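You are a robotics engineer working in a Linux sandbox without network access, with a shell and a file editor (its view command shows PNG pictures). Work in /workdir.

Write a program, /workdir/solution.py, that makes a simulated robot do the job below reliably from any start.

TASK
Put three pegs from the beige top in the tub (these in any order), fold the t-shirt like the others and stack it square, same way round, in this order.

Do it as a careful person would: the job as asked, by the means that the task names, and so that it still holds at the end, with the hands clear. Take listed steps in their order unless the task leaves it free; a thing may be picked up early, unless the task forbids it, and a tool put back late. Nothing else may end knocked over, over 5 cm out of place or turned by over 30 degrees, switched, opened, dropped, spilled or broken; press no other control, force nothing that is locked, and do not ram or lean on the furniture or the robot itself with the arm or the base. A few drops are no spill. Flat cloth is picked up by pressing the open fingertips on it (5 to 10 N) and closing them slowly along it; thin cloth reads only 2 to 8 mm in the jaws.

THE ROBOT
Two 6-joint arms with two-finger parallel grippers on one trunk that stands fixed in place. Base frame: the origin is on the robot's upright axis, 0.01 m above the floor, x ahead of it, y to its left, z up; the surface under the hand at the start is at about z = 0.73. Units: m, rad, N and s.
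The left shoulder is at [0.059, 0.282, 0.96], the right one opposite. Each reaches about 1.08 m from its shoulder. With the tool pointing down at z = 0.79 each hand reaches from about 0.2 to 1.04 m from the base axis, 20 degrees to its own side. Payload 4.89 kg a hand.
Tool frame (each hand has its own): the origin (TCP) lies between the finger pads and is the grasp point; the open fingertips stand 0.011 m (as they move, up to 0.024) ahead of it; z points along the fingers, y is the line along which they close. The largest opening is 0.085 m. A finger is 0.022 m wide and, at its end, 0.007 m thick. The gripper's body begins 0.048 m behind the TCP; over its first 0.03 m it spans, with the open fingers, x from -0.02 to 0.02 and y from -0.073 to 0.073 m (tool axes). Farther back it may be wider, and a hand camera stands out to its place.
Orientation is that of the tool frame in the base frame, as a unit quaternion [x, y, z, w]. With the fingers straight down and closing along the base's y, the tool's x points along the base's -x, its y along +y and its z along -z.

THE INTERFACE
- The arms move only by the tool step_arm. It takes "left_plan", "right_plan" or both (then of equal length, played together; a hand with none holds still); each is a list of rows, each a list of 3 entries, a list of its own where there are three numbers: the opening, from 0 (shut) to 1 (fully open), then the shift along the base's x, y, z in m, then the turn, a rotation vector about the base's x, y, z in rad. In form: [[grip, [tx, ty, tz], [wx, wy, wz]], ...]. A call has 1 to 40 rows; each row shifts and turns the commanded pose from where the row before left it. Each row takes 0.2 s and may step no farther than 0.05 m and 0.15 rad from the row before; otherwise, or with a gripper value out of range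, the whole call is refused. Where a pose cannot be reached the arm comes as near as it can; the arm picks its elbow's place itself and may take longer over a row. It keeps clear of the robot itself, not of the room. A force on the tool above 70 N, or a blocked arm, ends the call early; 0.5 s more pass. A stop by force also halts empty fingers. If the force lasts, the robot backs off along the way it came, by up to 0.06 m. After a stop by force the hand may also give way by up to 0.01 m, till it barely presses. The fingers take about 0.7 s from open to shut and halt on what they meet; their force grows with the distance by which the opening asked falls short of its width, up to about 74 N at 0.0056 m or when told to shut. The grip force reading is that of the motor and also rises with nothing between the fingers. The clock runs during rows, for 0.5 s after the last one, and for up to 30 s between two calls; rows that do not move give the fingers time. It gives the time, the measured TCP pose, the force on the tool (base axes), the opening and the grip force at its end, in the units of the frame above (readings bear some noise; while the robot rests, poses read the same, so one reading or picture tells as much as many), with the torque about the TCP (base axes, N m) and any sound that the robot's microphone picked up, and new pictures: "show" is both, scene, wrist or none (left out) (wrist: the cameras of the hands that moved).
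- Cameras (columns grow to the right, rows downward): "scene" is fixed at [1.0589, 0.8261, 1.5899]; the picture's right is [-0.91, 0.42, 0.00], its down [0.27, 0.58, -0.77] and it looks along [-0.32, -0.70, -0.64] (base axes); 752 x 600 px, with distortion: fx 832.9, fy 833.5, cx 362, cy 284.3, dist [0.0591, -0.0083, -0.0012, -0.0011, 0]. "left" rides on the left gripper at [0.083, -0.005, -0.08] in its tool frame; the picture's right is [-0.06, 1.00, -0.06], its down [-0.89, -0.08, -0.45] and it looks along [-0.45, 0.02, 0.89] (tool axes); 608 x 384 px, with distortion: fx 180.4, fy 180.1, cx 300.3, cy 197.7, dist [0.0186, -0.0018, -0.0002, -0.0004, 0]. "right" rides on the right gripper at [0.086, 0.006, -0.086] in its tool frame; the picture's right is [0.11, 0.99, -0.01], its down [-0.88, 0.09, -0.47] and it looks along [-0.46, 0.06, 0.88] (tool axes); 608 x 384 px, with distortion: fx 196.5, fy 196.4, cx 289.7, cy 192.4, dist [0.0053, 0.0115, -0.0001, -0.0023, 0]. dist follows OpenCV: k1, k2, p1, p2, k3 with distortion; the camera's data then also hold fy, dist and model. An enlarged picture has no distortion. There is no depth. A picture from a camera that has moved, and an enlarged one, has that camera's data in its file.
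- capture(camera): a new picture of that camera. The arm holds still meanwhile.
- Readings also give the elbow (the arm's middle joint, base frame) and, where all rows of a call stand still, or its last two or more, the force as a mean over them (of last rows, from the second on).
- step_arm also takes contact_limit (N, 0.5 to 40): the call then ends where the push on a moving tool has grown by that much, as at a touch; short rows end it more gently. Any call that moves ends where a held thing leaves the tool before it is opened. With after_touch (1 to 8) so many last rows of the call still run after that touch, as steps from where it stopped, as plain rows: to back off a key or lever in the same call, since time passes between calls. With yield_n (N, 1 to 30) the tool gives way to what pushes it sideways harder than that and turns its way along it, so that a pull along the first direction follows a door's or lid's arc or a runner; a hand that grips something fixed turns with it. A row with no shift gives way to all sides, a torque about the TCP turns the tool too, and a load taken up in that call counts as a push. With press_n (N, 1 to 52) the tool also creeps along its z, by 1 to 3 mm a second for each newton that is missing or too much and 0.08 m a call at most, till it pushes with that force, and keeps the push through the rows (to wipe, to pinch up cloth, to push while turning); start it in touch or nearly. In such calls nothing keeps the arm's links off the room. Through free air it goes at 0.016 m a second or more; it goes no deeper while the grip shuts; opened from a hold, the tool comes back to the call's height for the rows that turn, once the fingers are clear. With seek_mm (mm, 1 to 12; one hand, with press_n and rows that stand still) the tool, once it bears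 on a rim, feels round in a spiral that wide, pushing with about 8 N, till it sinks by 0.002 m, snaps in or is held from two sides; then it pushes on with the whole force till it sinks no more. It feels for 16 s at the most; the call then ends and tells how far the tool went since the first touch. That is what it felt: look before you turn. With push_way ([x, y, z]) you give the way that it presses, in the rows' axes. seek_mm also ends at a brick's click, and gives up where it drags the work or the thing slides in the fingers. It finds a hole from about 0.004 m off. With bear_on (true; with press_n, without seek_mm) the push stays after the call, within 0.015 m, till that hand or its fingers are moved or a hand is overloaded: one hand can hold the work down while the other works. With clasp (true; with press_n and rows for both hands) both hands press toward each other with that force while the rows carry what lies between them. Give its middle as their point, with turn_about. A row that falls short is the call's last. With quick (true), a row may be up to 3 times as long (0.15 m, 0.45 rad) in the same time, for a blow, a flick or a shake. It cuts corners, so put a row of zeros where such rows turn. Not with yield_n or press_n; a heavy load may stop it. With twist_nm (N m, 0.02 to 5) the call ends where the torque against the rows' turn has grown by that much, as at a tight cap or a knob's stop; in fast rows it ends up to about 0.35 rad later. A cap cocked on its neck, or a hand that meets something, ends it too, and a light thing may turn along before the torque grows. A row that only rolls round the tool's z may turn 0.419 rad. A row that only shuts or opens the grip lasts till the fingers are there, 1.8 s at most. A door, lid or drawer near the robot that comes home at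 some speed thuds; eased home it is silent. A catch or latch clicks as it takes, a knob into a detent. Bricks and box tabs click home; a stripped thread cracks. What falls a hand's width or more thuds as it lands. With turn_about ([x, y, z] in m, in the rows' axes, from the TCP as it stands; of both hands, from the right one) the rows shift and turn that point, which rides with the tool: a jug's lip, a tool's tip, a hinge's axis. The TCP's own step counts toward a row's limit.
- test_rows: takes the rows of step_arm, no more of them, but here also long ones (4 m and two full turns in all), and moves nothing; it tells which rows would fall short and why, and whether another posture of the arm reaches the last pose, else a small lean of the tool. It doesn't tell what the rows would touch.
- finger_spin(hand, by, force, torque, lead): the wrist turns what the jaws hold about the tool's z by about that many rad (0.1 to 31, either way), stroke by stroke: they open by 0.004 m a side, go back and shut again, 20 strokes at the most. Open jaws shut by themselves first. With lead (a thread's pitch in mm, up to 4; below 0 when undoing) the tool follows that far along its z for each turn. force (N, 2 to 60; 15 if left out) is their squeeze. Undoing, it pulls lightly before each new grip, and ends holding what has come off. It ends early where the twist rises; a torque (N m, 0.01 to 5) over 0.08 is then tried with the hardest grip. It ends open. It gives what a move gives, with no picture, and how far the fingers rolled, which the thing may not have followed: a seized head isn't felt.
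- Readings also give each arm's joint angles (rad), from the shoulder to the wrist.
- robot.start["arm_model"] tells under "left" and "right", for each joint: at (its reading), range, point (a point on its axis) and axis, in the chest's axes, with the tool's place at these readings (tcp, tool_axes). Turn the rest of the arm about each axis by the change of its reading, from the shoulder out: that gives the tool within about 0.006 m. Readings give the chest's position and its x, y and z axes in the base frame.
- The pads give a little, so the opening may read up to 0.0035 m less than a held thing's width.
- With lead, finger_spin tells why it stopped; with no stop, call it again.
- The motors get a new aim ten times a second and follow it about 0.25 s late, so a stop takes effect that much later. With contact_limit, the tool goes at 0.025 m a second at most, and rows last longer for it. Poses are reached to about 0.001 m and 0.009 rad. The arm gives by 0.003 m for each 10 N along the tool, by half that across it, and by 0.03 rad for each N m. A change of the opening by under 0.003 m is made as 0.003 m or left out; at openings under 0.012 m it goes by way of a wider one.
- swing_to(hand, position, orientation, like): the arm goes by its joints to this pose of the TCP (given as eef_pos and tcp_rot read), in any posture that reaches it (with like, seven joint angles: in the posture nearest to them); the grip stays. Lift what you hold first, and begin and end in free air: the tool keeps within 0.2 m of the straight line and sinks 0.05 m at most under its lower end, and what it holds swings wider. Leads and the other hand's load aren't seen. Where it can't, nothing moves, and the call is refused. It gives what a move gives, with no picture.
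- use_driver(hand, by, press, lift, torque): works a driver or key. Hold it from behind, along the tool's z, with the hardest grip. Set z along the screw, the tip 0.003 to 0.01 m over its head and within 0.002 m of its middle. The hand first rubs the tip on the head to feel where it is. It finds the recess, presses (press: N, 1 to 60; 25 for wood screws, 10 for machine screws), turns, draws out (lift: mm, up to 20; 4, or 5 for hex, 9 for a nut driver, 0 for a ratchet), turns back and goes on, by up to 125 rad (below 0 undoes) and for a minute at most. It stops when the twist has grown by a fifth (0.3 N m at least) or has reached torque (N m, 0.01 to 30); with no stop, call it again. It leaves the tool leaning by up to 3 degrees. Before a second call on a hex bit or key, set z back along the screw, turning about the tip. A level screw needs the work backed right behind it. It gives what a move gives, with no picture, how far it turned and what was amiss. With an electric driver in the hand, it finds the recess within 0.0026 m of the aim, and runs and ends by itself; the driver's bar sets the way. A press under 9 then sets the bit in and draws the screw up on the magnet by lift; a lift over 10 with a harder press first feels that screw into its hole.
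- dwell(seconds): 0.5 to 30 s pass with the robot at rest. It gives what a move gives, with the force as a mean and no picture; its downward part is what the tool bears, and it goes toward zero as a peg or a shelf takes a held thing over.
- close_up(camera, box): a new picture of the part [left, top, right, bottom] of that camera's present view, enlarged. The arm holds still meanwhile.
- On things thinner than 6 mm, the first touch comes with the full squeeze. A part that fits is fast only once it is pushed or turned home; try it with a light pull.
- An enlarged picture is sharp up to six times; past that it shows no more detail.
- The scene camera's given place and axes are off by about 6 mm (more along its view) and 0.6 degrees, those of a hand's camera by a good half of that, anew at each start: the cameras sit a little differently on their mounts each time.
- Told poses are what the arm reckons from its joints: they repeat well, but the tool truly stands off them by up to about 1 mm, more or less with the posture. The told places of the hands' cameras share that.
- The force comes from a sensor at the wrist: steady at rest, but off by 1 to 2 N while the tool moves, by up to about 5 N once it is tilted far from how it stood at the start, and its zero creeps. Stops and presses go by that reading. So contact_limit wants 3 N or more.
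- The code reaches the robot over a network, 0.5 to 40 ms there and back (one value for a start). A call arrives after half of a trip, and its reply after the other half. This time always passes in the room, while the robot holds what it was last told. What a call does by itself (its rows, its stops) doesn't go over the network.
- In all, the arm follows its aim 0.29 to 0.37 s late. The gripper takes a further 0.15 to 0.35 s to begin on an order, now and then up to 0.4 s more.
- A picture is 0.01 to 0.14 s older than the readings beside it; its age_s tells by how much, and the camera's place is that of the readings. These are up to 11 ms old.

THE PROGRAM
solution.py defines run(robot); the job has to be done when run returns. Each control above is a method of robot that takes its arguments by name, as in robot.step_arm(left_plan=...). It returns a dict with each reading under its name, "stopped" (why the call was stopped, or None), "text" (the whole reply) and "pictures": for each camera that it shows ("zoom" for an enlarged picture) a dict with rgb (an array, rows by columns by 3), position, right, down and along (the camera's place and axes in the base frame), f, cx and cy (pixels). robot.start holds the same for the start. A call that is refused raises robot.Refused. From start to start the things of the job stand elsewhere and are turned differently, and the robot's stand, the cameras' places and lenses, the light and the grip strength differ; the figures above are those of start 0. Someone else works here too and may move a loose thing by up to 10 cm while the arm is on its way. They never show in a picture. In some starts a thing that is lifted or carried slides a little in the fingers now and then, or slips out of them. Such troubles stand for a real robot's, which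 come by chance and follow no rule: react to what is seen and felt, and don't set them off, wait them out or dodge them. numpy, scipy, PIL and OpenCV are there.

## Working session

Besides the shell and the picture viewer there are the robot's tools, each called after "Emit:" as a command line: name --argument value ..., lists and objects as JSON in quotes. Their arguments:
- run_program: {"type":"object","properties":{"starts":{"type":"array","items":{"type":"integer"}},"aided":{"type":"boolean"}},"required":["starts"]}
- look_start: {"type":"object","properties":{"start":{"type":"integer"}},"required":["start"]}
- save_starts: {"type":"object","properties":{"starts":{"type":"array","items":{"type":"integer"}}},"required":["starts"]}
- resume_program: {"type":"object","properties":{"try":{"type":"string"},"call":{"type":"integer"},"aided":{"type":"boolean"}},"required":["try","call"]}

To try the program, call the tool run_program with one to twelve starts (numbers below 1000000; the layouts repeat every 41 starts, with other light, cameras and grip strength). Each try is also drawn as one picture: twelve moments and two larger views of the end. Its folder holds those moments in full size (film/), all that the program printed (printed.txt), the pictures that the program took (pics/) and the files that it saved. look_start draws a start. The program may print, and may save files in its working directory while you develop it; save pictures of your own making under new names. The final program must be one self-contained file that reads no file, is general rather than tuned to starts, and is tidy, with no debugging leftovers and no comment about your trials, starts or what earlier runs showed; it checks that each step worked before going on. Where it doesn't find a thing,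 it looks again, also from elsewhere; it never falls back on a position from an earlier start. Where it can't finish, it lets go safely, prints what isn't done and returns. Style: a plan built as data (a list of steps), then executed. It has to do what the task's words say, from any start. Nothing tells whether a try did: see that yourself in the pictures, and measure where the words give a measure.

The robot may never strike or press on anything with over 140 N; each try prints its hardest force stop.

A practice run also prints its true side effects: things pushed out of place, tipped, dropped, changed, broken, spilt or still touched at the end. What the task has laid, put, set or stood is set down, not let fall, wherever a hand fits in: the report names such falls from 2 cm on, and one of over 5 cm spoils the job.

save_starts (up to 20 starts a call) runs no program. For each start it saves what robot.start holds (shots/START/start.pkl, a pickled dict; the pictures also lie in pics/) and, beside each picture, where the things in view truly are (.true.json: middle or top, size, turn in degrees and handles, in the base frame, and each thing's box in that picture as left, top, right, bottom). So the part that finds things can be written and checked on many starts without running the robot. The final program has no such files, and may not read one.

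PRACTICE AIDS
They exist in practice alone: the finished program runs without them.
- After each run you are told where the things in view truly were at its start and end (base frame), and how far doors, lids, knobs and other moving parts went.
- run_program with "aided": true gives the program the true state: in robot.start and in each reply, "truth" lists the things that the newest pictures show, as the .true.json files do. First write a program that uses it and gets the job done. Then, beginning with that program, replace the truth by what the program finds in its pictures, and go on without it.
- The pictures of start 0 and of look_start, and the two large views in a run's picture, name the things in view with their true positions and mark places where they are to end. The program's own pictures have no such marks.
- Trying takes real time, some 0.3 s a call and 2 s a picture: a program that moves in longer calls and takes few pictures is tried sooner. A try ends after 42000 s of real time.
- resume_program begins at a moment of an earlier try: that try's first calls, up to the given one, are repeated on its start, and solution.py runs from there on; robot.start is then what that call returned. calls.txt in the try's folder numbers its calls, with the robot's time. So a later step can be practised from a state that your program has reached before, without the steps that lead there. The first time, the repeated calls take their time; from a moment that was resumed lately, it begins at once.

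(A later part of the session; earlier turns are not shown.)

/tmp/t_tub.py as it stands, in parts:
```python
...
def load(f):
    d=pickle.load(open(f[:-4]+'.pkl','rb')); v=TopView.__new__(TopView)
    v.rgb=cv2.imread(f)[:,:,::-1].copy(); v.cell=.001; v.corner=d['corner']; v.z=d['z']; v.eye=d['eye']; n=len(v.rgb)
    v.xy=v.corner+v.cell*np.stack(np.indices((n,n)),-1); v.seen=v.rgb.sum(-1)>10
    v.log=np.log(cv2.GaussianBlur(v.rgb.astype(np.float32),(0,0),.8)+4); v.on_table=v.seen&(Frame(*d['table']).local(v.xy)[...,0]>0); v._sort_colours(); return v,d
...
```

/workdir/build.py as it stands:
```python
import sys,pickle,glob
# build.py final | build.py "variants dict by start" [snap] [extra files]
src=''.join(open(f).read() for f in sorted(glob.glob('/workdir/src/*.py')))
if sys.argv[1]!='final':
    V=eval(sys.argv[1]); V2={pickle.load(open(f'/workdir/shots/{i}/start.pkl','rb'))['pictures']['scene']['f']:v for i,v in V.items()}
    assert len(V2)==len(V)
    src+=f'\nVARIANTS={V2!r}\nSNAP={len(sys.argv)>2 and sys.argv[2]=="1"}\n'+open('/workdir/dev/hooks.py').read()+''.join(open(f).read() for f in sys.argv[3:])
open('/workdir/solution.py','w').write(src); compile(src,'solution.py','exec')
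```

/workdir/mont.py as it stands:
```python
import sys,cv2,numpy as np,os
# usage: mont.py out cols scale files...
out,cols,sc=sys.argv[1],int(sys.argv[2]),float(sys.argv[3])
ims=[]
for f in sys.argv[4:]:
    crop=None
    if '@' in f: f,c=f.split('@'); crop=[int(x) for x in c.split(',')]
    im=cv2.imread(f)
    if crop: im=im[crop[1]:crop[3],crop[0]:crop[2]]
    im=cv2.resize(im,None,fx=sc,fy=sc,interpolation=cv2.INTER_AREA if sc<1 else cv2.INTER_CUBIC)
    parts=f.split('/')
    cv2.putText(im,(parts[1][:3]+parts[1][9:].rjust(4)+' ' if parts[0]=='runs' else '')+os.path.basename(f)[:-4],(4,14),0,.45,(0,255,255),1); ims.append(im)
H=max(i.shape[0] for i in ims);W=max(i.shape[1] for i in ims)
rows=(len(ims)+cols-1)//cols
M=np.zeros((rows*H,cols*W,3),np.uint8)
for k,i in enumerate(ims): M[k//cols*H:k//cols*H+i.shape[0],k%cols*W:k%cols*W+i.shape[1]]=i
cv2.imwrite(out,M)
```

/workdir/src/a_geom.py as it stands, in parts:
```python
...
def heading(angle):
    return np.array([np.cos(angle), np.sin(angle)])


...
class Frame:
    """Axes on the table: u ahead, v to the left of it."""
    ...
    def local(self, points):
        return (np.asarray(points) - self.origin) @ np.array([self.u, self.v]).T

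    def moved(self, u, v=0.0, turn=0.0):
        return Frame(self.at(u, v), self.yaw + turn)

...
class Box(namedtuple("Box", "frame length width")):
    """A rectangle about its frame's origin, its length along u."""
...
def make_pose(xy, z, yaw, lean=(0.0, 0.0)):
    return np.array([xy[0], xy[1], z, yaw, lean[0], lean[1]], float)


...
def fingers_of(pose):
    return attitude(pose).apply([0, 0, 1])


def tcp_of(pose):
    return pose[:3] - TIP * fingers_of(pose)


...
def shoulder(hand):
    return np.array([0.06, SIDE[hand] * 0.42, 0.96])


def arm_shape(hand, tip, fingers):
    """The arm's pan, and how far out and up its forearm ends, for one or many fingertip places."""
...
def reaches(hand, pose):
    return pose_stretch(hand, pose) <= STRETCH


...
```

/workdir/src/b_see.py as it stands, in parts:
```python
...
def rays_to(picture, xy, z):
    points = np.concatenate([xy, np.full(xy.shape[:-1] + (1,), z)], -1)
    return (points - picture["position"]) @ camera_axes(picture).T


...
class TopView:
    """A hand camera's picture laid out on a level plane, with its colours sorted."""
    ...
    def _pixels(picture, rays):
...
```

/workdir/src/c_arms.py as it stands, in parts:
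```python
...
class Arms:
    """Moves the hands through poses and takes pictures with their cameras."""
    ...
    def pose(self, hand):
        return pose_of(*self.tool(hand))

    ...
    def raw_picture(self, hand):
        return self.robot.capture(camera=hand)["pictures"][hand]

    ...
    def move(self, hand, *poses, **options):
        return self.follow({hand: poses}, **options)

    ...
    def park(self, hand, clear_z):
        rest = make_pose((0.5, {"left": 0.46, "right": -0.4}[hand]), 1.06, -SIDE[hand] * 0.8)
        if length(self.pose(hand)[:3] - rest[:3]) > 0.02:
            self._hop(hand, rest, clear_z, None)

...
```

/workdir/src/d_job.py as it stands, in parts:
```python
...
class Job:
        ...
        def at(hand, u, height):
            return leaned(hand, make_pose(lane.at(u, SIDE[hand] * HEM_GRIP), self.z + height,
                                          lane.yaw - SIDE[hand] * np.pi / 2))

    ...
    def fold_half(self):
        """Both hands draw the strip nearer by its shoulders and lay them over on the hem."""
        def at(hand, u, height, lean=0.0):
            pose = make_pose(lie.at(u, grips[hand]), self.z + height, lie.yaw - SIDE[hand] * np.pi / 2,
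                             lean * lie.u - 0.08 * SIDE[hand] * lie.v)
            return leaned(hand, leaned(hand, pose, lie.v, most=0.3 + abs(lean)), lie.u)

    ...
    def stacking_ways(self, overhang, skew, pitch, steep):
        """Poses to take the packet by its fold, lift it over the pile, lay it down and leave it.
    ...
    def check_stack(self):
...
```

```bash
cd /workdir && ls runs | tail -30; cat sheet.py lg.sh ts.py tt.py; ls runs/012* | head -80
```

```text
008_start84
009_start1
009_start12
009_start13
009_start19
009_start4
009_start43
009_start7
009_start84
010_start7
011_start11
011_start12
011_start15
011_start17
011_start19
011_start4
011_start50
011_start7
011_start84
011_start9
012_start12
012_start13
012_start14
012_start15
012_start19
012_start2
012_start4
012_start7
012_start8
012_start9
import sys,glob,cv2,numpy as np,os,pickle
# sheet.py run scale [starts] : one row per start with the cloth views
run,sc=sys.argv[1],float(sys.argv[2]); only=sys.argv[3:]
skip=int(os.environ.get('SKIP',0)); last=int(os.environ.get('LAST',99)); mx=int(os.environ.get('MAX',99))
rows=[]
for d in sorted(glob.glob(f'runs/{run}_*'),key=lambda d:int(d.split('start')[1].split('_')[0])):
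    st=d.split('start')[1]
    if only and st not in only: continue
    ims=[]
    fs=[f for f in sorted(glob.glob(d+'/v*.jpg')) if 'survey' not in f and 'stow' not in f and os.environ.get('PAT','') in f]
    fs=[f for i,f in enumerate(fs) if not (os.environ.get('NOSTACK') and '_stack.' in f and 'check' not in f)]
    for f in fs[skip:][-last:][:mx]:
        im=cv2.imread(f); c=max(85,(len(im)-450)//2); im=im[c:-c,c:-c]
        im=cv2.resize(im,None,fx=sc,fy=sc,interpolation=cv2.INTER_AREA if sc<1 else cv2.INTER_CUBIC)
        cv2.putText(im,st+' '+os.path.basename(f)[1:11],(2,11),0,.38,(0,0,0),1); ims.append(im)
    if not ims: continue
    H=max(i.shape[0] for i in ims)
    rows.append(np.hstack([np.pad(i,((0,H-i.shape[0]),(0,2),(0,0))) for i in ims]))
per=int(os.environ.get('PER',1))
W=max(r.shape[1] for r in rows);H=max(r.shape[0] for r in rows)
rows=[np.pad(r,((0,H-r.shape[0]+2),(0,W-r.shape[1]),(0,0))) for r in rows]
while len(rows)%per: rows.append(rows[0]*0)
M=np.vstack([np.hstack(rows[i:i+per]) for i in range(0,len(rows),per)]);print(M.shape)
cv2.imwrite('pics/m0.png',M)
#!/bin/bash
# lg.sh run pattern [starts]
r=$1; p=$2; shift; shift
for d in $(ls -d runs/${r}_start* | sort -t t -k3 -n); do s=${d##*start}; if [ $# -gt 0 ] && [[ ! " $* " =~ " $s " ]]; then continue; fi; echo "== $s $(tail -c 300 $d/printed.txt | cut -c1-70 | tail -1)"; grep -E "$p" $d/log.txt | grep -v "as much as" | sed -E 's/ t=[0-9.]+ w=[0-9]+//; s/ F\[[^]]*\]//g' | cut -c1-${W:-200}; done
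import sys,glob,pickle,numpy as np
# ts.py run starts : truth of the shirt at each cloth view, in the frame of the face-down shirt
for s in sys.argv[2:]:
    F=None; last=None
    for f in sorted(glob.glob(f'runs/{sys.argv[1]}_start{s}/v*.pkl')):
        if 'survey' in f or 'stow' in f: continue
        d=pickle.load(open(f,'rb')); t=d['truth']
        if not t or 'back' not in d: continue
        t=t['things'] if isinstance(t,dict) else t
        x=[x for x in t if x['name']=='striped t-shirt']
        if not x: continue
        x=x[0]; P=np.array(x['own_corners']+[x['neck']])
        if F is None:
            u=(P[0]+P[1])[:2]/2-P[4,:2];u/=np.linalg.norm(u);F=(P[4,:2],np.array([u,[-u[1],u[0]]]))
        L=np.round(1000*np.column_stack([(P[:,:2]-F[0])@F[1].T,P[:,2]-d['z0']])).astype(int).tolist()
        if L!=last: print(s,f.split('/')[-1][1:11],'hem',*L[:2],'cuffs',*L[2:4],'neck',L[4],'top',round(1000*(x['top_z']-d['z0'])))
        last=L
import sys,glob,pickle,numpy as np
for d in sorted(glob.glob(f'runs/{sys.argv[1]}_*')):
    last=None;out=[]
    for f in sorted(glob.glob(d+'/v*.pkl')):
        t=pickle.load(open(f,'rb'))['truth']
        if not t: continue
        t=t['things'] if isinstance(t,dict) else t
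        x=[x for x in t if 'tub' in x['name']]
        if x:
            c=np.array((x[0].get('top') or x[0]['centre'])[:2]+[x[0]['yaw']/1000])
            if last is not None and np.abs(c-last).max()>0.0025: out.append((f.split('/')[-1][1:12],np.round(1000*(c-last)).astype(int).tolist()))
            last=c
    if out: print(d,out)
runs/012_start12:
calls.txt
film
film.png
log.txt
pics
printed.txt
solution.py
v005_survey.jpg
v005_survey.pkl
v008_survey.jpg
v008_survey.pkl
v011_survey.jpg
v011_survey.pkl
v032_survey.jpg
v032_survey.pkl
v034_survey.jpg
v034_survey.pkl
v036_survey.jpg
v036_survey.pkl
v039_survey.jpg
v039_survey.pkl
v041_stow_pegs.jpg
v041_stow_pegs.pkl
v043_stow_pegs.jpg
v043_stow_pegs.pkl
v045_stow_pegs.jpg
v045_stow_pegs.pkl
v051_stow_pegs.jpg
v051_stow_pegs.pkl
v056_stow_pegs.jpg
v056_stow_pegs.pkl
v058_stow_pegs.jpg
v058_stow_pegs.pkl
v060_stow_pegs.jpg
v060_stow_pegs.pkl
v066_stow_pegs.jpg
v066_stow_pegs.pkl
v071_stow_pegs.jpg
v071_stow_pegs.pkl
v073_stow_pegs.jpg
v073_stow_pegs.pkl
v075_stow_pegs.jpg
v075_stow_pegs.pkl
v081_stow_pegs.jpg
v081_stow_pegs.pkl
v086_stow_pegs.jpg
v086_stow_pegs.pkl
v088_open_hem.jpg
v088_open_hem.pkl
v090_turn_over.jpg
v090_turn_over.pkl
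v102_settle.jpg
v102_settle.pkl
v104_spread_sleeves.jpg
v104_spread_sleeves.pkl
v110_spread_sleeves.jpg
v110_spread_sleeves.pkl
v116_spread_sleeves.jpg
v116_spread_sleeves.pkl
v118_fold_sides.jpg
v118_fold_sides.pkl
v128_fold_sides.jpg
v128_fold_sides.pkl
v138_fold_sides.jpg
v138_fold_sides.pkl
v141_fold_half.jpg
v141_fold_half.pkl
v151_fold_half.jpg
v151_fold_half.pkl
v153_stack.jpg
v153_stack.pkl
v158_stack.jpg
v158_stack.pkl
v174_check_stack.jpg
v174_check_stack.pkl

runs/012_start13:
calls.txt
film
```

```bash
cd /workdir && ./lg.sh 012 "stack|stand_clear|fence|^z " 19 8; tail -5 runs/012_start19/calls.txt | cut -c1-1500; tail -4 runs/012_start8/calls.txt | cut -c1-1500; ls runs/012_start19/film
```

```text
== 8 The hands could not be taken clear: an arm met something in its way.
fence [ 0.25 -0.62]
[192] stack/find_pile/find/look | r [0.901, -0.3471, 1.0712] g0.0256 0.1 
   view v193_stack right [ 0.882 -0.27   1.156]
[194] stack/slide | r [0.5006, -0.4001, 1.0826] g0.0253 0.0 
[195] stack/slide | l [0.8285, 0.0876, 0.8172] g0.0705 0.1 
[197] stack/slide | l [0.6998, 0.041, 0.8356] g0.0705 0.1 
[198] stack/look_at_packet/find/look | l [0.4993, 0.4591, 1.0828] g0.0705 0.1 
[199] stack/look_at_packet/find/look | r [0.7153, -0.0315, 1.0122] g0.0253 0.1 
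   view v200_stack right [0.711 0.043 1.101]
[202] stack | r [0.5887, 0.0097, 0.7664] g0.0851 0.1 
[203] stack | r [0.64, 0.0225, 0.7658] g0.0851 0.0 
[204] stack | r [0.6394, 0.023, 0.7658] g0.0036 66.6 
[205] stack | r [0.9092, -0.2057, 0.9527] g0.0036 66.7 
[206] stack | r [0.8493, -0.3264, 0.8285] g0.0036 67.1 
[207] stack | r [0.8492, -0.3262, 0.8356] g0.0503 0.1 
[208] stack | r [0.82, -0.3709, 0.8699] g0.0503 0.1 stopped in row 9 (right hand): the arm was blocked; the commanded pose is now the measured one
[209] stand_clear | r [0.82, -0.3705, 0.8839] g0.0503 0.0 stopped in row 3 (right hand): the arm was blocked; the commanded pose is now the measured one
z 0.7492 table (array([0.6601 , 0.0557]), 0.2460) pile (array([ 0.8809, -0.2705]), 1.1041, ((0.1687), (0.1520))) err {'left': array([ 1.7,  0.8, -4.1, -2.2, -6.9,  4.7]), 'right': array([ 1.9, -0.8, -
== 19 Stopped: an arm met something in its way. Not done: make sure that it 
fence [ 0.25  -0.576]
[140] stack/find_pile/find/look | r [0.8083, -0.508, 1.0451] g0.0253 0.1 
   view v141_stack right [ 0.807 -0.573  1.136]
[142] stack/slide | r [0.8041, -0.1915, 0.8028] g0.0699 0.0 
[144] stack/slide | r [0.6558, -0.1732, 0.8223] g0.0699 0.0 
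[145] stack/look_at_packet/find/look | r [0.7371, -0.1823, 0.9939] g0.0699 0.0 
   view v146_stack right [ 0.669 -0.173  1.082]
[148] stack | r [0.5502, -0.1258, 0.7511] g0.0851 0.0 
[149] stack | r [0.5949, -0.1555, 0.7513] g0.0851 0.1 
[150] stack | r [0.5949, -0.1554, 0.7514] g0.0048 45.4 
[151] stack | r [0.8714, -0.5697, 0.9254] g0.0048 45.7 
[152] stack | r [0.7261, -0.5641, 0.8019] g0.0048 45.7 
[153] stack | r [0.7272, -0.5643, 0.809] g0.0499 0.0 
[154] stack | r [0.704, -0.5576, 0.9403] g0.0499 0.0 
[155] check_stack/find/look | r [0.8041, -0.6435, 0.994] g0.0499 0.1 stopped in row 6 (right hand): the arm was blocked; the commanded pose is now the measured one
[156] stand_clear | r [0.4996, -0.4004, 1.0831] g0.0499 0.1 
z 0.7347 table (array([ 0.6184, -0.2058 ]), -0.1029) pile (array([ 0.8062, -0.5769 ]), -0.0330, ((0.1691), (0.1514))) err {'left': array([-2.2,  2.2,  8.5,  0.7,  8.1, -2. ]), 'right': array([ 0.8,  2
152 303.2 s step_arm
153 304.9 s step_arm
154 308.9 s step_arm
155 311.0 s step_arm
156 315.2 s step_arm
206 417.6 s step_arm
207 419.2 s step_arm
208 421.4 s step_arm
209 422.3 s step_arm
00_0s.png
01_20s.png
02_41s.png
03_70s.png
04_89s.png
05_108s.png
06_130s.png
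07_159s.png
08_190s.png
09_238s.png
10_282s.png
11_315s.png
```

View /workdir/runs/012_start8/film.png

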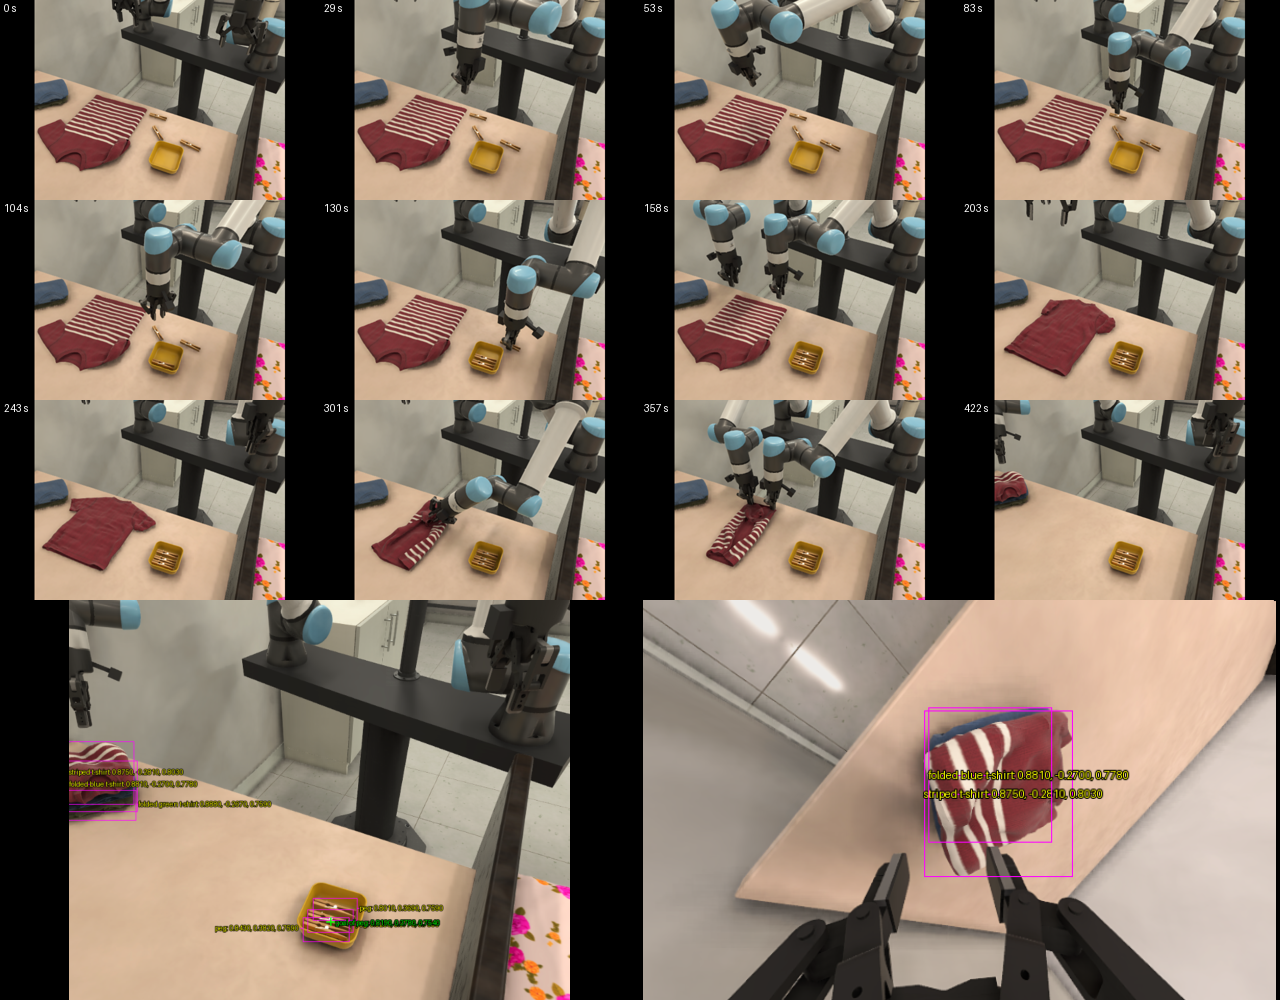

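```bash
cd /workdir && cat dev/offl.py | head -40; cat > /tmp/w.py <<'E'
import numpy as np,glob
exec(''.join(open(f).read() for f in sorted(glob.glob('/workdir/src/*.py'))))
class Fake: pass
j=Job.__new__(Job); j.z=0.7492; j.table=Frame((0.6601,0.0557),0.246); j.pile=Box(Frame((0.8809,-0.2705),1.1041),0.1687,0.152)
j.lie=j.table.moved(-0.046,0); j.packet=Box(j.lie,0.185,0.16)
fence=j.table.moved(0.25,-0.62,np.pi/2)
def clr(pose,fence,hand='right'):
    pan,out,up=arm_shape(hand,pose[:3],fingers_of(pose))
    return fence.local(shoulder(hand)[:2]+out*heading(pan))[0], out, up, fence.local(shoulder(hand)[:2])[0]
for part in j.stacking_ways(0.046,-0.15,0.12,1.15)[1:]:
    for p in part: print(np.round(tcp_of(p),3),np.round(clr(p,fence),3))
E
python3 /tmp/w.py; ls runs/012_start19/pics | tail -5;  ls runs/012_start8/pics | head -30
```

```text
import sys,glob,pickle,numpy as np,cv2
sys.path.insert(0,'/workdir')
exec(open('/workdir/src/a_geom.py').read()+open('/workdir/src/b_see.py').read())
def load(f):
    d=pickle.load(open(f[:-4]+'.pkl','rb')); v=TopView.__new__(TopView)
    v.rgb=cv2.imread(f)[:,:,::-1].copy(); v.cell=.001; v.corner=d['corner']; v.z=d['z']; v.eye=d['eye']; n=len(v.rgb)
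    v.xy=v.corner+v.cell*np.stack(np.indices((n,n)),-1); v.seen=v.rgb.sum(-1)>10
    v.log=np.log(cv2.GaussianBlur(v.rgb.astype(np.float32),(0,0),.8)+4); v.on_table=v.seen&(Frame(*d['table']).local(v.xy)[...,0]>0); v._sort_colours(); return v,d
if __name__=='__main__':
  ims=[]
  for dd in sorted(glob.glob('/workdir/runs/00[678]_*')):
    f=sorted(glob.glob(dd+'/v*stow*.jpg'))[-1]
    v,d=load(f); b=v.tub()
    if b is None: continue
    box=fit_box(v.outline(b),0); c=np.round((box.frame.origin-v.corner)*1000).astype(int)
    if min(c)<70: continue
    sl=np.s_[c[0]-70:c[0]+70,c[1]-70:c[1]+70]
    y=np.percentile(v.cool[b],30)
    w=np.clip((v.cool/y*-1+1),0,1)
    ims.append(np.vstack([v.rgb[sl][:,:,::-1],np.repeat((255*w[sl]).astype(np.uint8)[...,None],3,2)])); print(dd[-11:],round(y,2),np.round(box[1:],3),end='; ')
  cv2.imwrite('/workdir/pics/m0.png',np.hstack(ims[4:16]))
[0.652 0.057 0.827] [ 0.533  0.546 -0.203  0.305]
[0.681 0.065 0.937] [ 0.532  0.571 -0.093  0.305]
[ 0.91  -0.205  0.953] [0.119 0.658 0.142 0.305]
[ 0.91  -0.204  0.899] [0.126 0.664 0.097 0.305]
[ 0.891 -0.244  0.875] [0.106 0.642 0.083 0.305]
[ 0.862 -0.301  0.846] [0.085 0.619 0.075 0.305]
[ 0.851 -0.323  0.828] [0.07  0.606 0.058 0.305]
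[ 0.851 -0.323  0.836] [0.07  0.606 0.066 0.305]
[ 0.819 -0.378  0.839] [0.038 0.573 0.072 0.305]
[ 0.819 -0.378  0.906] [0.038 0.573 0.139 0.305]
[ 0.831 -0.358  0.956] [0.056 0.59  0.194 0.305]
170_zoom.png
172_zoom.json
172_zoom.png
178_zoom.json
178_zoom.png
000_left.json
000_left.png
000_right.json
000_right.png
000_scene.json
000_scene.png
001_left.json
001_left.png
002_right.json
002_right.png
005_zoom.json
005_zoom.png
009_left.json
009_left.png
012_left.json
012_left.png
017_left.json
017_left.png
019_left.json
019_left.png
021_left.json
021_left.png
024_left.json
024_left.png
028_right.json
028_right.png
030_right.json
030_right.png
032_right.json
032_right.png
```

```bash
cd /workdir && cp -r src old/src_012 && cat > dev/probe_wall.py <<'E'

def run(robot):
    globals()['note']=print
    arms=Arms(robot)
    arms.park('left',0.9)
    for i,(xy,z,lean) in enumerate([((0.7,-0.1),1.1,(0.2,-1.3)),((0.85,-0.1),1.0,(0.5,-1.3)),((0.7,-0.2),1.0,(0.0,-1.0))]):
        arms.move('right',make_pose(xy,z,-1.57 if 0 else 1.57,lean))
        p=arms.raw_picture('right'); cv2.imwrite(f'wall{i}.png',p['rgb'][:,:,::-1]); print({k:v for k,v in p.items() if k!='rgb'})
E
python3 build.py "{}" 0 dev/probe_wall.py
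```

```text
(no output)
```

Emit:
run_program --starts '[8,19]' --aided true

```text
start 8: the program ran to its end; ended at 9 s after 9 calls; force stops 0; side effects: none; picture: runs/013_start8/film.png
truly, at the start (base frame, m): peg middle [0.672, 0.221, 0.755], turned -74.0 degrees; shirt tub top [0.817, 0.378, 0.754], turned -71.0 degrees; peg middle [0.714, 0.409, 0.755], turned -82.0 degrees; peg middle [0.744, 0.278, 0.755], turned -116.0 degrees; striped t-shirt middle [0.88, 0.078, 0.753], its own corners (two of the hem, then the upper outer ends) [[0.667, 0.154, 0.751], [0.749, -0.103, 0.754], [1.03, -0.089, 0.752], [0.866, 0.228, 0.779]], the middle of its top edge [1.031, 0.133, 0.751], 100% lying open; tub middle [0.817, 0.378, 0.766], turned -71.0 degrees
truly, at the end (base frame, m): peg middle [0.672, 0.221, 0.755], turned -74.0 degrees; shirt tub top [0.817, 0.378, 0.754], turned -71.0 degrees; peg middle [0.714, 0.409, 0.755], turned -82.0 degrees; peg middle [0.744, 0.278, 0.755], turned -116.0 degrees; striped t-shirt middle [0.88, 0.078, 0.753], its own corners (two of the hem, then the upper outer ends) [[0.667, 0.154, 0.751], [0.749, -0.103, 0.754], [1.03, -0.089, 0.752], [0.866, 0.228, 0.779]], the middle of its top edge [1.031, 0.133, 0.751], 100% lying open; folded blue t-shirt middle [0.881, -0.269, 0.779]; folded green t-shirt middle [0.889, -0.266, 0.759]
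{'position': array([ 0.6699, -0.0251,  1.2017]), 'right': array([-0.984 , -0.0467, -0.1721]), 'down': array([ 0.1035,  0.6368, -0.764 ]), 'along': array([ 0.1452, -0.7696, -0.6218]), 'f': 188.7, 'cx': 304.9, 'cy': 198.2, 'fy': 189.1, 'dist': array([ 0.0162, -0.0058, -0.0001, -0.0019,  0.    ]), 'model': 'radial', 'age_s': 0.017}
{'position': array([ 0.6694, -0.0254,  1.2018]), 'right': array([-0.9839, -0.0452, -0.1732]), 'down': array([ 0.1055,  0.6355, -0.7649]), 'along': array([ 0.1447, -0.7708, -0.6204]), 'f': 188.7, 'cx': 304.9, 'cy': 198.2, 'fy': 189.1, 'dist': array([ 0.0162, -0.0058, -0.0001, -0.0019,  0.    ]), 'model': 'radial', 'age_s': 0.017}
{'position': array([ 0.696 , -0.1559,  1.1246]), 'right': array([-0.9971,  0.0764,  0.0037]), 'down': array([ 0.0613,  0.8267, -0.5594]), 'along': array([-0.0457, -0.5575, -0.8289]), 'f': 188.7, 'cx': 304.9, 'cy': 198.2, 'fy': 189.1, 'dist': array([ 0.0162, -0.0058, -0.0001, -0.0019,  0.    ]), 'model': 'radial', 'age_s': 0.023}

start 19: the program ran to its end; ended at 10 s after 9 calls; force stops 0; side effects: none; picture: runs/013_start19/film.png
truly, at the start (base frame, m): peg middle [0.704, 0.102, 0.739], turned -94.0 degrees; shirt tub top [0.892, 0.085, 0.737], turned -111.0 degrees; peg middle [0.755, 0.018, 0.739], turned -101.0 degrees; peg middle [0.783, 0.165, 0.739], turned -97.0 degrees; striped t-shirt middle [0.838, -0.217, 0.736], its own corners (two of the hem, then the upper outer ends) [[0.658, -0.079, 0.736], [0.653, -0.348, 0.738], [0.922, -0.427, 0.737], [0.929, -0.009, 0.737]], the middle of its top edge [0.998, -0.219, 0.735], 100% lying open; tub middle [0.892, 0.085, 0.748], turned -111.0 degrees
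truly, at the end (base frame, m): peg middle [0.704, 0.102, 0.739], turned -94.0 degrees; shirt tub top [0.892, 0.085, 0.737], turned -111.0 degrees; peg middle [0.755, 0.018, 0.739], turned -101.0 degrees; peg middle [0.783, 0.165, 0.739], turned -97.0 degrees; striped t-shirt middle [0.838, -0.217, 0.736], its own corners (two of the hem, then the upper outer ends) [[0.658, -0.079, 0.736], [0.653, -0.348, 0.738], [0.922, -0.427, 0.737], [0.929, -0.009, 0.737]], the middle of its top edge [0.998, -0.219, 0.735], 100% lying open; tub middle [0.892, 0.085, 0.748], turned -111.0 degrees
{'position': array([ 0.6684, -0.0261,  1.2066]), 'right': array([-0.9903, -0.0785, -0.1149]), 'down': array([ 0.0342,  0.6632, -0.7477]), 'along': array([ 0.135 , -0.7443, -0.6541]), 'f': 207.1, 'cx': 304.3, 'cy': 180.5, 'fy': 207.1, 'dist': array([ 0.041 , -0.0129, -0.0004,  0.0017,  0.    ]), 'model': 'radial', 'age_s': 0.031}
{'position': array([ 0.7606, -0.0322,  1.1161]), 'right': array([-0.9363, -0.2161, -0.277 ]), 'down': array([ 0.0735,  0.6506, -0.7559]), 'along': array([ 0.3436, -0.728 , -0.5933]), 'f': 207.1, 'cx': 304.3, 'cy': 180.5, 'fy': 207.1, 'dist': array([ 0.041 , -0.0129, -0.0004,  0.0017,  0.    ]), 'model': 'radial', 'age_s': 0.037}
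{'position': array([ 0.6949, -0.1568,  1.1271]), 'right': array([-0.9986,  0.0169,  0.0507]), 'down': array([-0.0126,  0.8472, -0.5311]), 'along': array([-0.0519, -0.5309, -0.8458]), 'f': 207.1, 'cx': 304.3, 'cy': 180.5, 'fy': 207.1, 'dist': array([ 0.041 , -0.0129, -0.0004,  0.0017,  0.    ]), 'model': 'radial', 'age_s': 0.04}
```

```bash
cd /workdir && rm -f pics/m0.png; python3 mont.py pics/m0.png 2 1 runs/013_start8/wall0.png runs/013_start8/wall2.png runs/013_start19/wall0.png runs/013_start19/wall1.png
```

```text
(no output)
```

View /workdir/pics/m0.png

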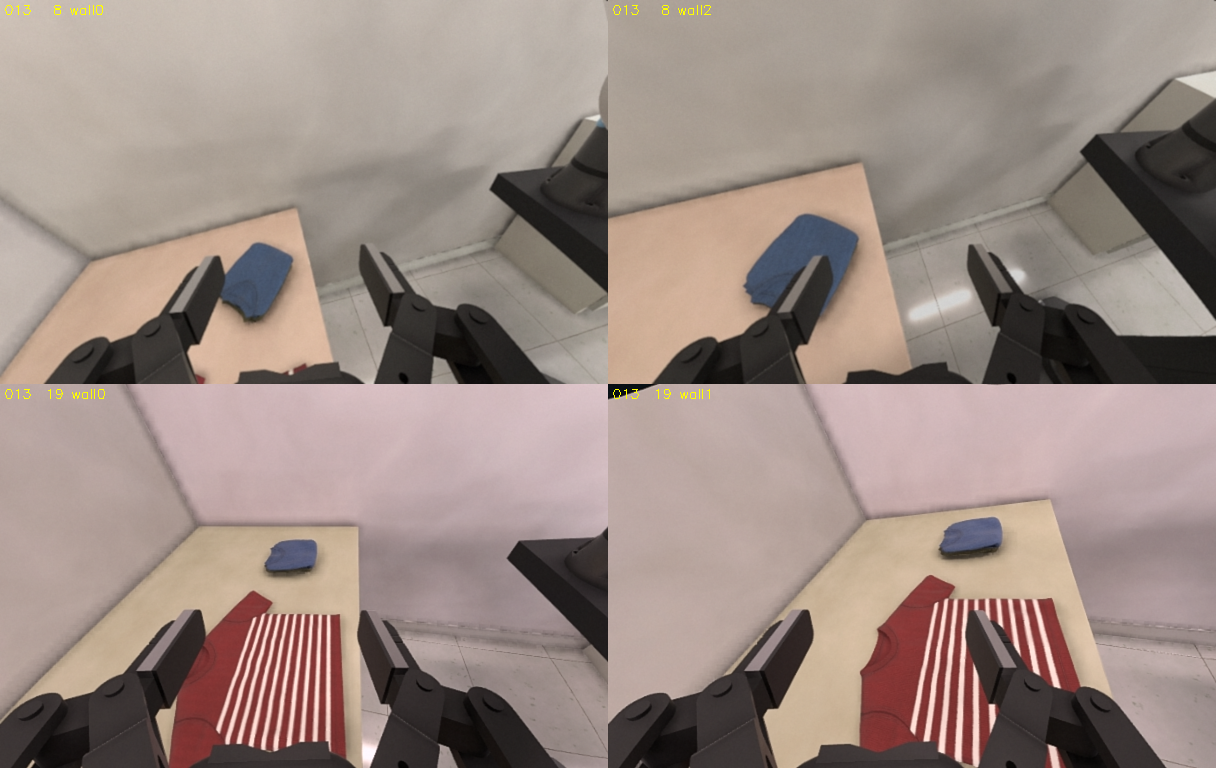

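```bash
cd /workdir && cat > /tmp/w2.py <<'E'
import numpy as np,glob,json,cv2
exec(''.join(open(f).read() for f in sorted(glob.glob('/workdir/src/*.py'))))
ims=[]
for st,tab,z0,fv in ((8,Frame((0.6601,0.0557),0.246),.7492,-.62),(19,Frame((0.6184,-0.2058),-.1029),.7347,-.576)):
    f=sorted(glob.glob(f'/workdir/runs/013_start{st}/pics/*right.json'))[-1]
    p=json.load(open(f)); p={k:np.array(v) if isinstance(v,list) else v for k,v in p.items()}; p['rgb']=cv2.imread(f[:-4]+'png')
    for z in (z0,-0.01):
        u,v=np.meshgrid(np.arange(-.5,.3,.002),np.arange(-.9,-.4,.002))
        c,r=TopView._pixels(p,rays_to(p,tab.at(u,v),z)); im=cv2.remap(p['rgb'],c,r,cv2.INTER_CUBIC)
        for k in range(-3,2): cv2.line(im,(0,int((fv+.9+.02*k)/.002)),(60 if k else 120,int((fv+.9+.02*k)/.002)),(0,0,255),1)
        ims.append(cv2.resize(im,None,fx=1.5,fy=1.5))
cv2.imwrite('/workdir/pics/m0.png',np.vstack([np.hstack(ims[:2]),np.hstack(ims[2:])]))
E
rm -f pics/m0.png; python3 /tmp/w2.py
```

```text
(no output)
```

View /workdir/pics/m0.png

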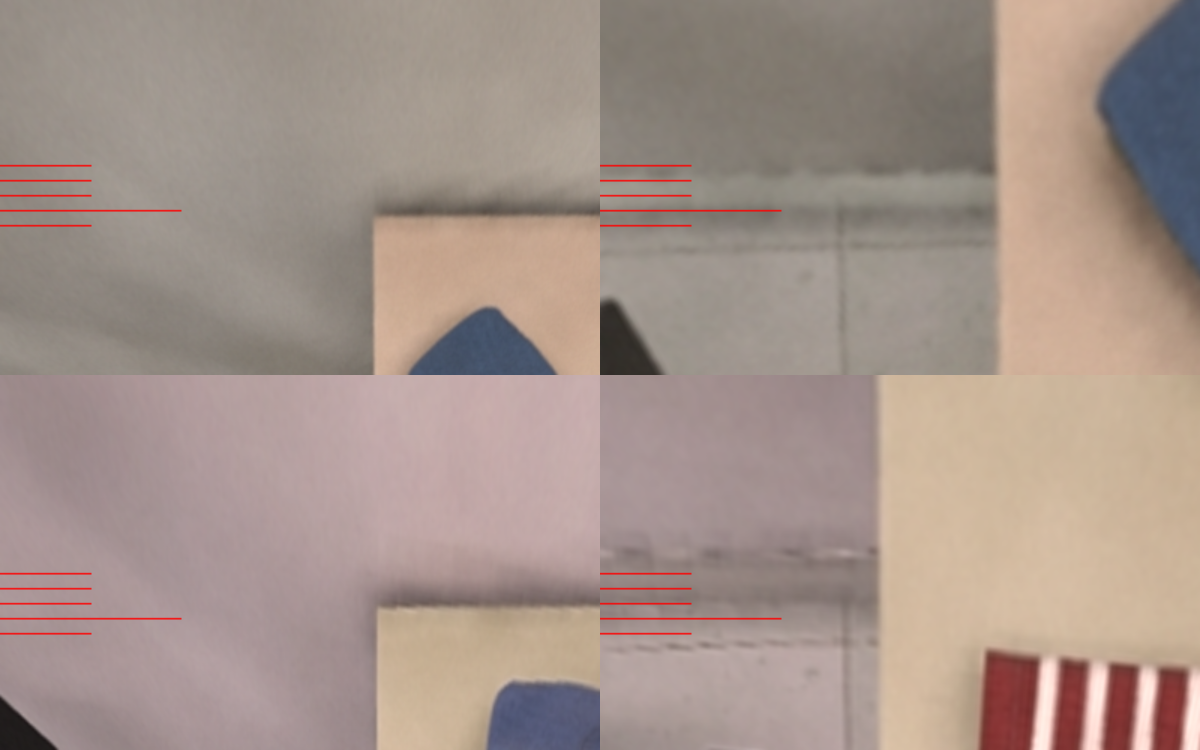

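```bash
cd /workdir && cat > dev/piles.py <<'E'
import numpy as np,glob,pickle,re
exec(''.join(open(f).read() for f in sorted(glob.glob('/workdir/src/*.py'))))
L={}
for d in sorted(glob.glob('/workdir/runs/0*_start*')):
    fs=sorted(glob.glob(d+'/v*stow*.pkl'))
    if not fs: continue
    x=pickle.load(open(fs[0],'rb'))
    if 'pile' not in x: continue
    st=int(d.split('start')[1].split('_')[0]); m=re.search(r'fence \[ *\S+ +([-\d.]+)',open(d+'/log.txt').read())
    L[st]=dict(table=Frame(*x['table']),pile=Frame(*x['pile']),z=x['z0'],fv=float(m[1]) if m else L.get(st,{}).get('fv'))
if __name__=='__main__':
  for st,l in sorted(L.items()):
    t,p=l['table'],l['pile']; u,v=t.local(p.origin)
    print(st,np.round(t.origin,2),round(t.yaw,2),'pile',np.round(p.origin,2),'u',round(u,3),'v',round(v,3),'yaw',round(np.degrees(p.yaw-t.yaw)),'to fence',l['fv'] and round(v-l['fv'],3))
E
python3 dev/piles.py
```

```text
0 [ 0.65 -0.15] 0.03 pile [ 0.85 -0.45] u 0.194 v -0.303 yaw -26 to fence None
1 [0.66 0.05] 0.24 pile [ 0.86 -0.2 ] u 0.134 v -0.292 yaw -5 to fence None
2 [ 0.64 -0.08] 0.1 pile [ 0.81 -0.35] u 0.139 v -0.293 yaw -10 to fence 0.309
4 [ 0.61 -0.27] -0.16 pile [ 0.68 -0.62] u 0.124 v -0.333 yaw 37 to fence 0.253
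7 [ 0.57 -0.32] -0.25 pile [ 0.71 -0.66] u 0.222 v -0.294 yaw 4 to fence 0.262
8 [0.66 0.06] 0.25 pile [ 0.88 -0.27] u 0.135 v -0.37 yaw 49 to fence 0.25
9 [ 0.65 -0.04] 0.13 pile [ 0.85 -0.36] u 0.163 v -0.345 yaw 41 to fence 0.269
11 [ 0.63 -0.22] -0.07 pile [ 0.84 -0.57] u 0.232 v -0.339 yaw -54 to fence 0.233
12 [ 0.62 -0.2 ] -0.08 pile [ 0.81 -0.55] u 0.222 v -0.336 yaw 12 to fence 0.244
13 [ 0.6  -0.24] -0.13 pile [ 0.71 -0.49] u 0.142 v -0.239 yaw -2 to fence 0.327
14 [ 0.65 -0.08] 0.1 pile [ 0.89 -0.41] u 0.207 v -0.351 yaw 13 to fence 0.239
15 [ 0.63 -0.15] -0.01 pile [ 0.87 -0.49] u 0.236 v -0.337 yaw 68 to fence 0.235
17 [ 0.66 -0.13] 0.06 pile [ 0.9  -0.45] u 0.222 v -0.337 yaw -47 to fence 0.269
19 [ 0.62 -0.21] -0.1 pile [ 0.81 -0.58] u 0.226 v -0.351 yaw 4 to fence 0.225
43 [ 0.64 -0.07] 0.1 pile [ 0.81 -0.35] u 0.139 v -0.3 yaw -11 to fence None
50 [ 0.65 -0.03] 0.11 pile [ 0.86 -0.36] u 0.172 v -0.35 yaw 41 to fence 0.262
84 [ 0.64 -0.08] 0.12 pile [ 0.81 -0.36] u 0.137 v -0.294 yaw -11 to fence 0.31
```

```bash
cd /workdir && ./lg.sh 012 "^choice" | paste - - ; cat > /tmp/w.py <<'E'
exec(open('/workdir/dev/piles.py').read().replace("__main__","x"))
def clr(pose,fence,hand='right'):
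    pan,out,up=arm_shape(hand,pose[:3],fingers_of(pose))
    return fence.local(shoulder(hand)[:2]+max(out,.425)*heading(pan))[0]
for st in (7,15,8):
  l=L[st]; t=l['table']; fence=t.moved(.25,l['fv'],np.pi/2)
  for u in (.13,.23):
    for yaw in (-55,0,30,50,70):
        j=Job.__new__(Job); j.z=l['z']; j.table=t; j.pile=Box(t.moved(u,l['fv']+.22,np.radians(yaw)),.169,.152); j.lie=t.moved(-.046,0); j.packet=Box(j.lie,.185,.16)
        out=[]
        for steep in (.44,.8,1.15,1.5,1.8):
            take,lift,lay,leave=j.stacking_ways(.046,0,.12,steep)
            out.append('%4d/%4d%s'%(1000*min(clr(p,fence) for p in lift+lay),1000*min(clr(p,fence) for p in leave),' ' if all(reaches('right',p) for p in lift+lay+leave) else '*'))
        print(st,u,yaw,*out)
E
python3 /tmp/w.py
```

```text
== 2 	choice ((0.0), 0.42, 0.44) 0.0349
== 4 	choice ((0.0), 0.12, 1.15) 0.0378
== 7 	choice ((0.0), 0.12, 1.5) 0.0350
== 8 The hands could not be taken clear: an arm met something in its way.	choice ((-0.15), 0.12, 1.15) 0.0370
== 9 	choice ((-0.3), 0.12, 0.44) 0.0383
== 12 	choice ((-0.3), 0.12, 1.15) 0.0381
== 13 	choice ((-0.15), 0.12, 0.44) 0.0411
== 14 	choice ((0.0), 0.12, 0.44) 0.0411
== 15 	choice ((-0.15), 0.12, 1.5) 0.0385
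== 19 Stopped: an arm met something in its way. Not done: make sure that it 	choice ((-0.4499), 0.12, 0.44) 0.0420
7 0.13 -55  237/ 252   215/ 252   175/ 234   121/ 183    66/ 129 
7 0.13 0   37/ -14    72/  30   111/  79   134/ 121   129/ 135 
7 0.13 30  -13/ -49    20/ -19    70/  28   117/  86   140/ 121 
7 0.13 50   -9/ -47    18/ -14    59/  24   102/  70   142/ 109 
7 0.13 70  -85/-137   -28/ -76    28/ -16    90/  46   144/  99 
7 0.23 -55  235/ 257   211/ 257   169/ 236   113/ 176    57/ 121 
7 0.23 0   96/  60   120/  91   128/ 125   126/ 134   123/ 127 
7 0.23 30   32/  -4    58/  26    79/  64   106/  87   132/ 110 
7 0.23 50  -24/ -61     4/ -28    42/   9    90/  55   135/  98 
7 0.23 70  -95/-148   -42/ -91    14/ -32    79/  32   137/  89 
15 0.13 -55  232/ 252   207/ 252   164/ 231   107/ 170    51/ 115 
15 0.13 0   91/  57   114/  86   122/ 118   121/ 127   118/ 122 
15 0.13 30   17/ -21    50/  11    72/  56   100/  80   126/ 104 
15 0.13 50  -30/ -65    -2/ -34    36/   3    84/  49   129/  92 
15 0.13 70  -99/-152   -48/ -96     8/ -38    73/  26   131/  83 
15 0.23 -55  231/ 250   205/ 250   160/ 228   102/ 166    45/ 110 
15 0.23 0  102/ 106   111/ 123   116/ 124   116/ 121   114/ 117*
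15 0.23 30   10/  -1    34/  18    61/  41    92/  70   122/  97 
15 0.23 50  -46/ -80   -17/ -51    25/ -10    77/  39   124/  85 
15 0.23 70 -107/-161   -59/-108    -1/ -50    65/  16   126/  76 
8 0.13 -55  231/ 250   205/ 250   160/ 228   101/ 166    44/ 109*
8 0.13 0  101/ 115   111/ 122   115/ 123   115/ 120   113/ 116*
8 0.13 30    6/  -7    31/  14    59/  38    91/  68   121/  96*
8 0.13 50  -50/ -84   -20/ -55    23/ -13    75/  37   124/  84*
8 0.13 70 -109/-162   -61/-111    -3/ -52    64/  15   125/  75 
8 0.23 -55  230/ 249   203/ 249   157/ 227    97/ 163*   40/ 105*
8 0.23 0   98/ 109   107/ 116   111/ 117   112/ 116*  110/ 112*
8 0.23 30   -7/ -25    21/   0    51/  29    86/  62*  117/  91*
8 0.23 50  -63/ -98   -30/ -67    15/ -23    70/  30*  120/  79*
8 0.23 70 -116/-170*  -70/-121*  -10/ -61*   59/   8*  122/  70*
```

```bash
cd /workdir && rm -f pics/m0.png; cat > dev/endsheet.py <<'E'
import sys,glob,cv2,numpy as np,os
# endsheet.py run scale [starts]: strip, packet and stacked result per start
run,sc=sys.argv[1],float(sys.argv[2]); only=sys.argv[3:]; T=[]
for d in sorted(glob.glob(f'runs/{run}_*'),key=lambda d:int(d.split('start')[1].split('_')[0])):
    st=d.split('start')[1]
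    if only and st not in only: continue
    h=sorted(glob.glob(d+'/v*fold_half.jpg')); c=sorted(glob.glob(d+'/v*check_stack.jpg'))
    def crop(f,a,b):
        if not f: return np.zeros((a,b,3),np.uint8)
        im=cv2.imread(f[0]).astype(int); m=(im[...,2]>1.5*im[...,1])&(im[...,2]>60); m=cv2.morphologyEx(m.astype(np.uint8),cv2.MORPH_OPEN,np.ones((5,5)))
        p=np.argwhere(m); c=(p.min(0)+p.max(0))//2 if len(p) else np.array(im.shape[:2])//2
        im=np.pad(im,((300,300),(300,300),(0,0))).astype(np.uint8); c=c+300
        return im[c[0]-a//2:c[0]+a//2,c[1]-b//2:c[1]+b//2]
    t=np.hstack([crop(h[-2:-1],480,230),np.vstack([crop(h[-1:],240,240),crop(c[-1:],240,240)])])
    t=cv2.resize(np.clip(t*1.25,0,255).astype(np.uint8),None,fx=sc,fy=sc,interpolation=cv2.INTER_AREA if sc<1 else cv2.INTER_CUBIC); cv2.putText(t,st,(2,14),0,.5,(0,0,0),1); T.append(np.pad(t,((0,3),(0,3),(0,0))))
n=int(os.environ.get('PER',4))
while len(T)%n: T.append(T[0]*0)
cv2.imwrite('pics/m0.png',np.vstack([np.hstack(T[i:i+n]) for i in range(0,len(T),n)]))
E
PER=4 python3 dev/endsheet.py 012 0.85
```

```text
(no output)
```

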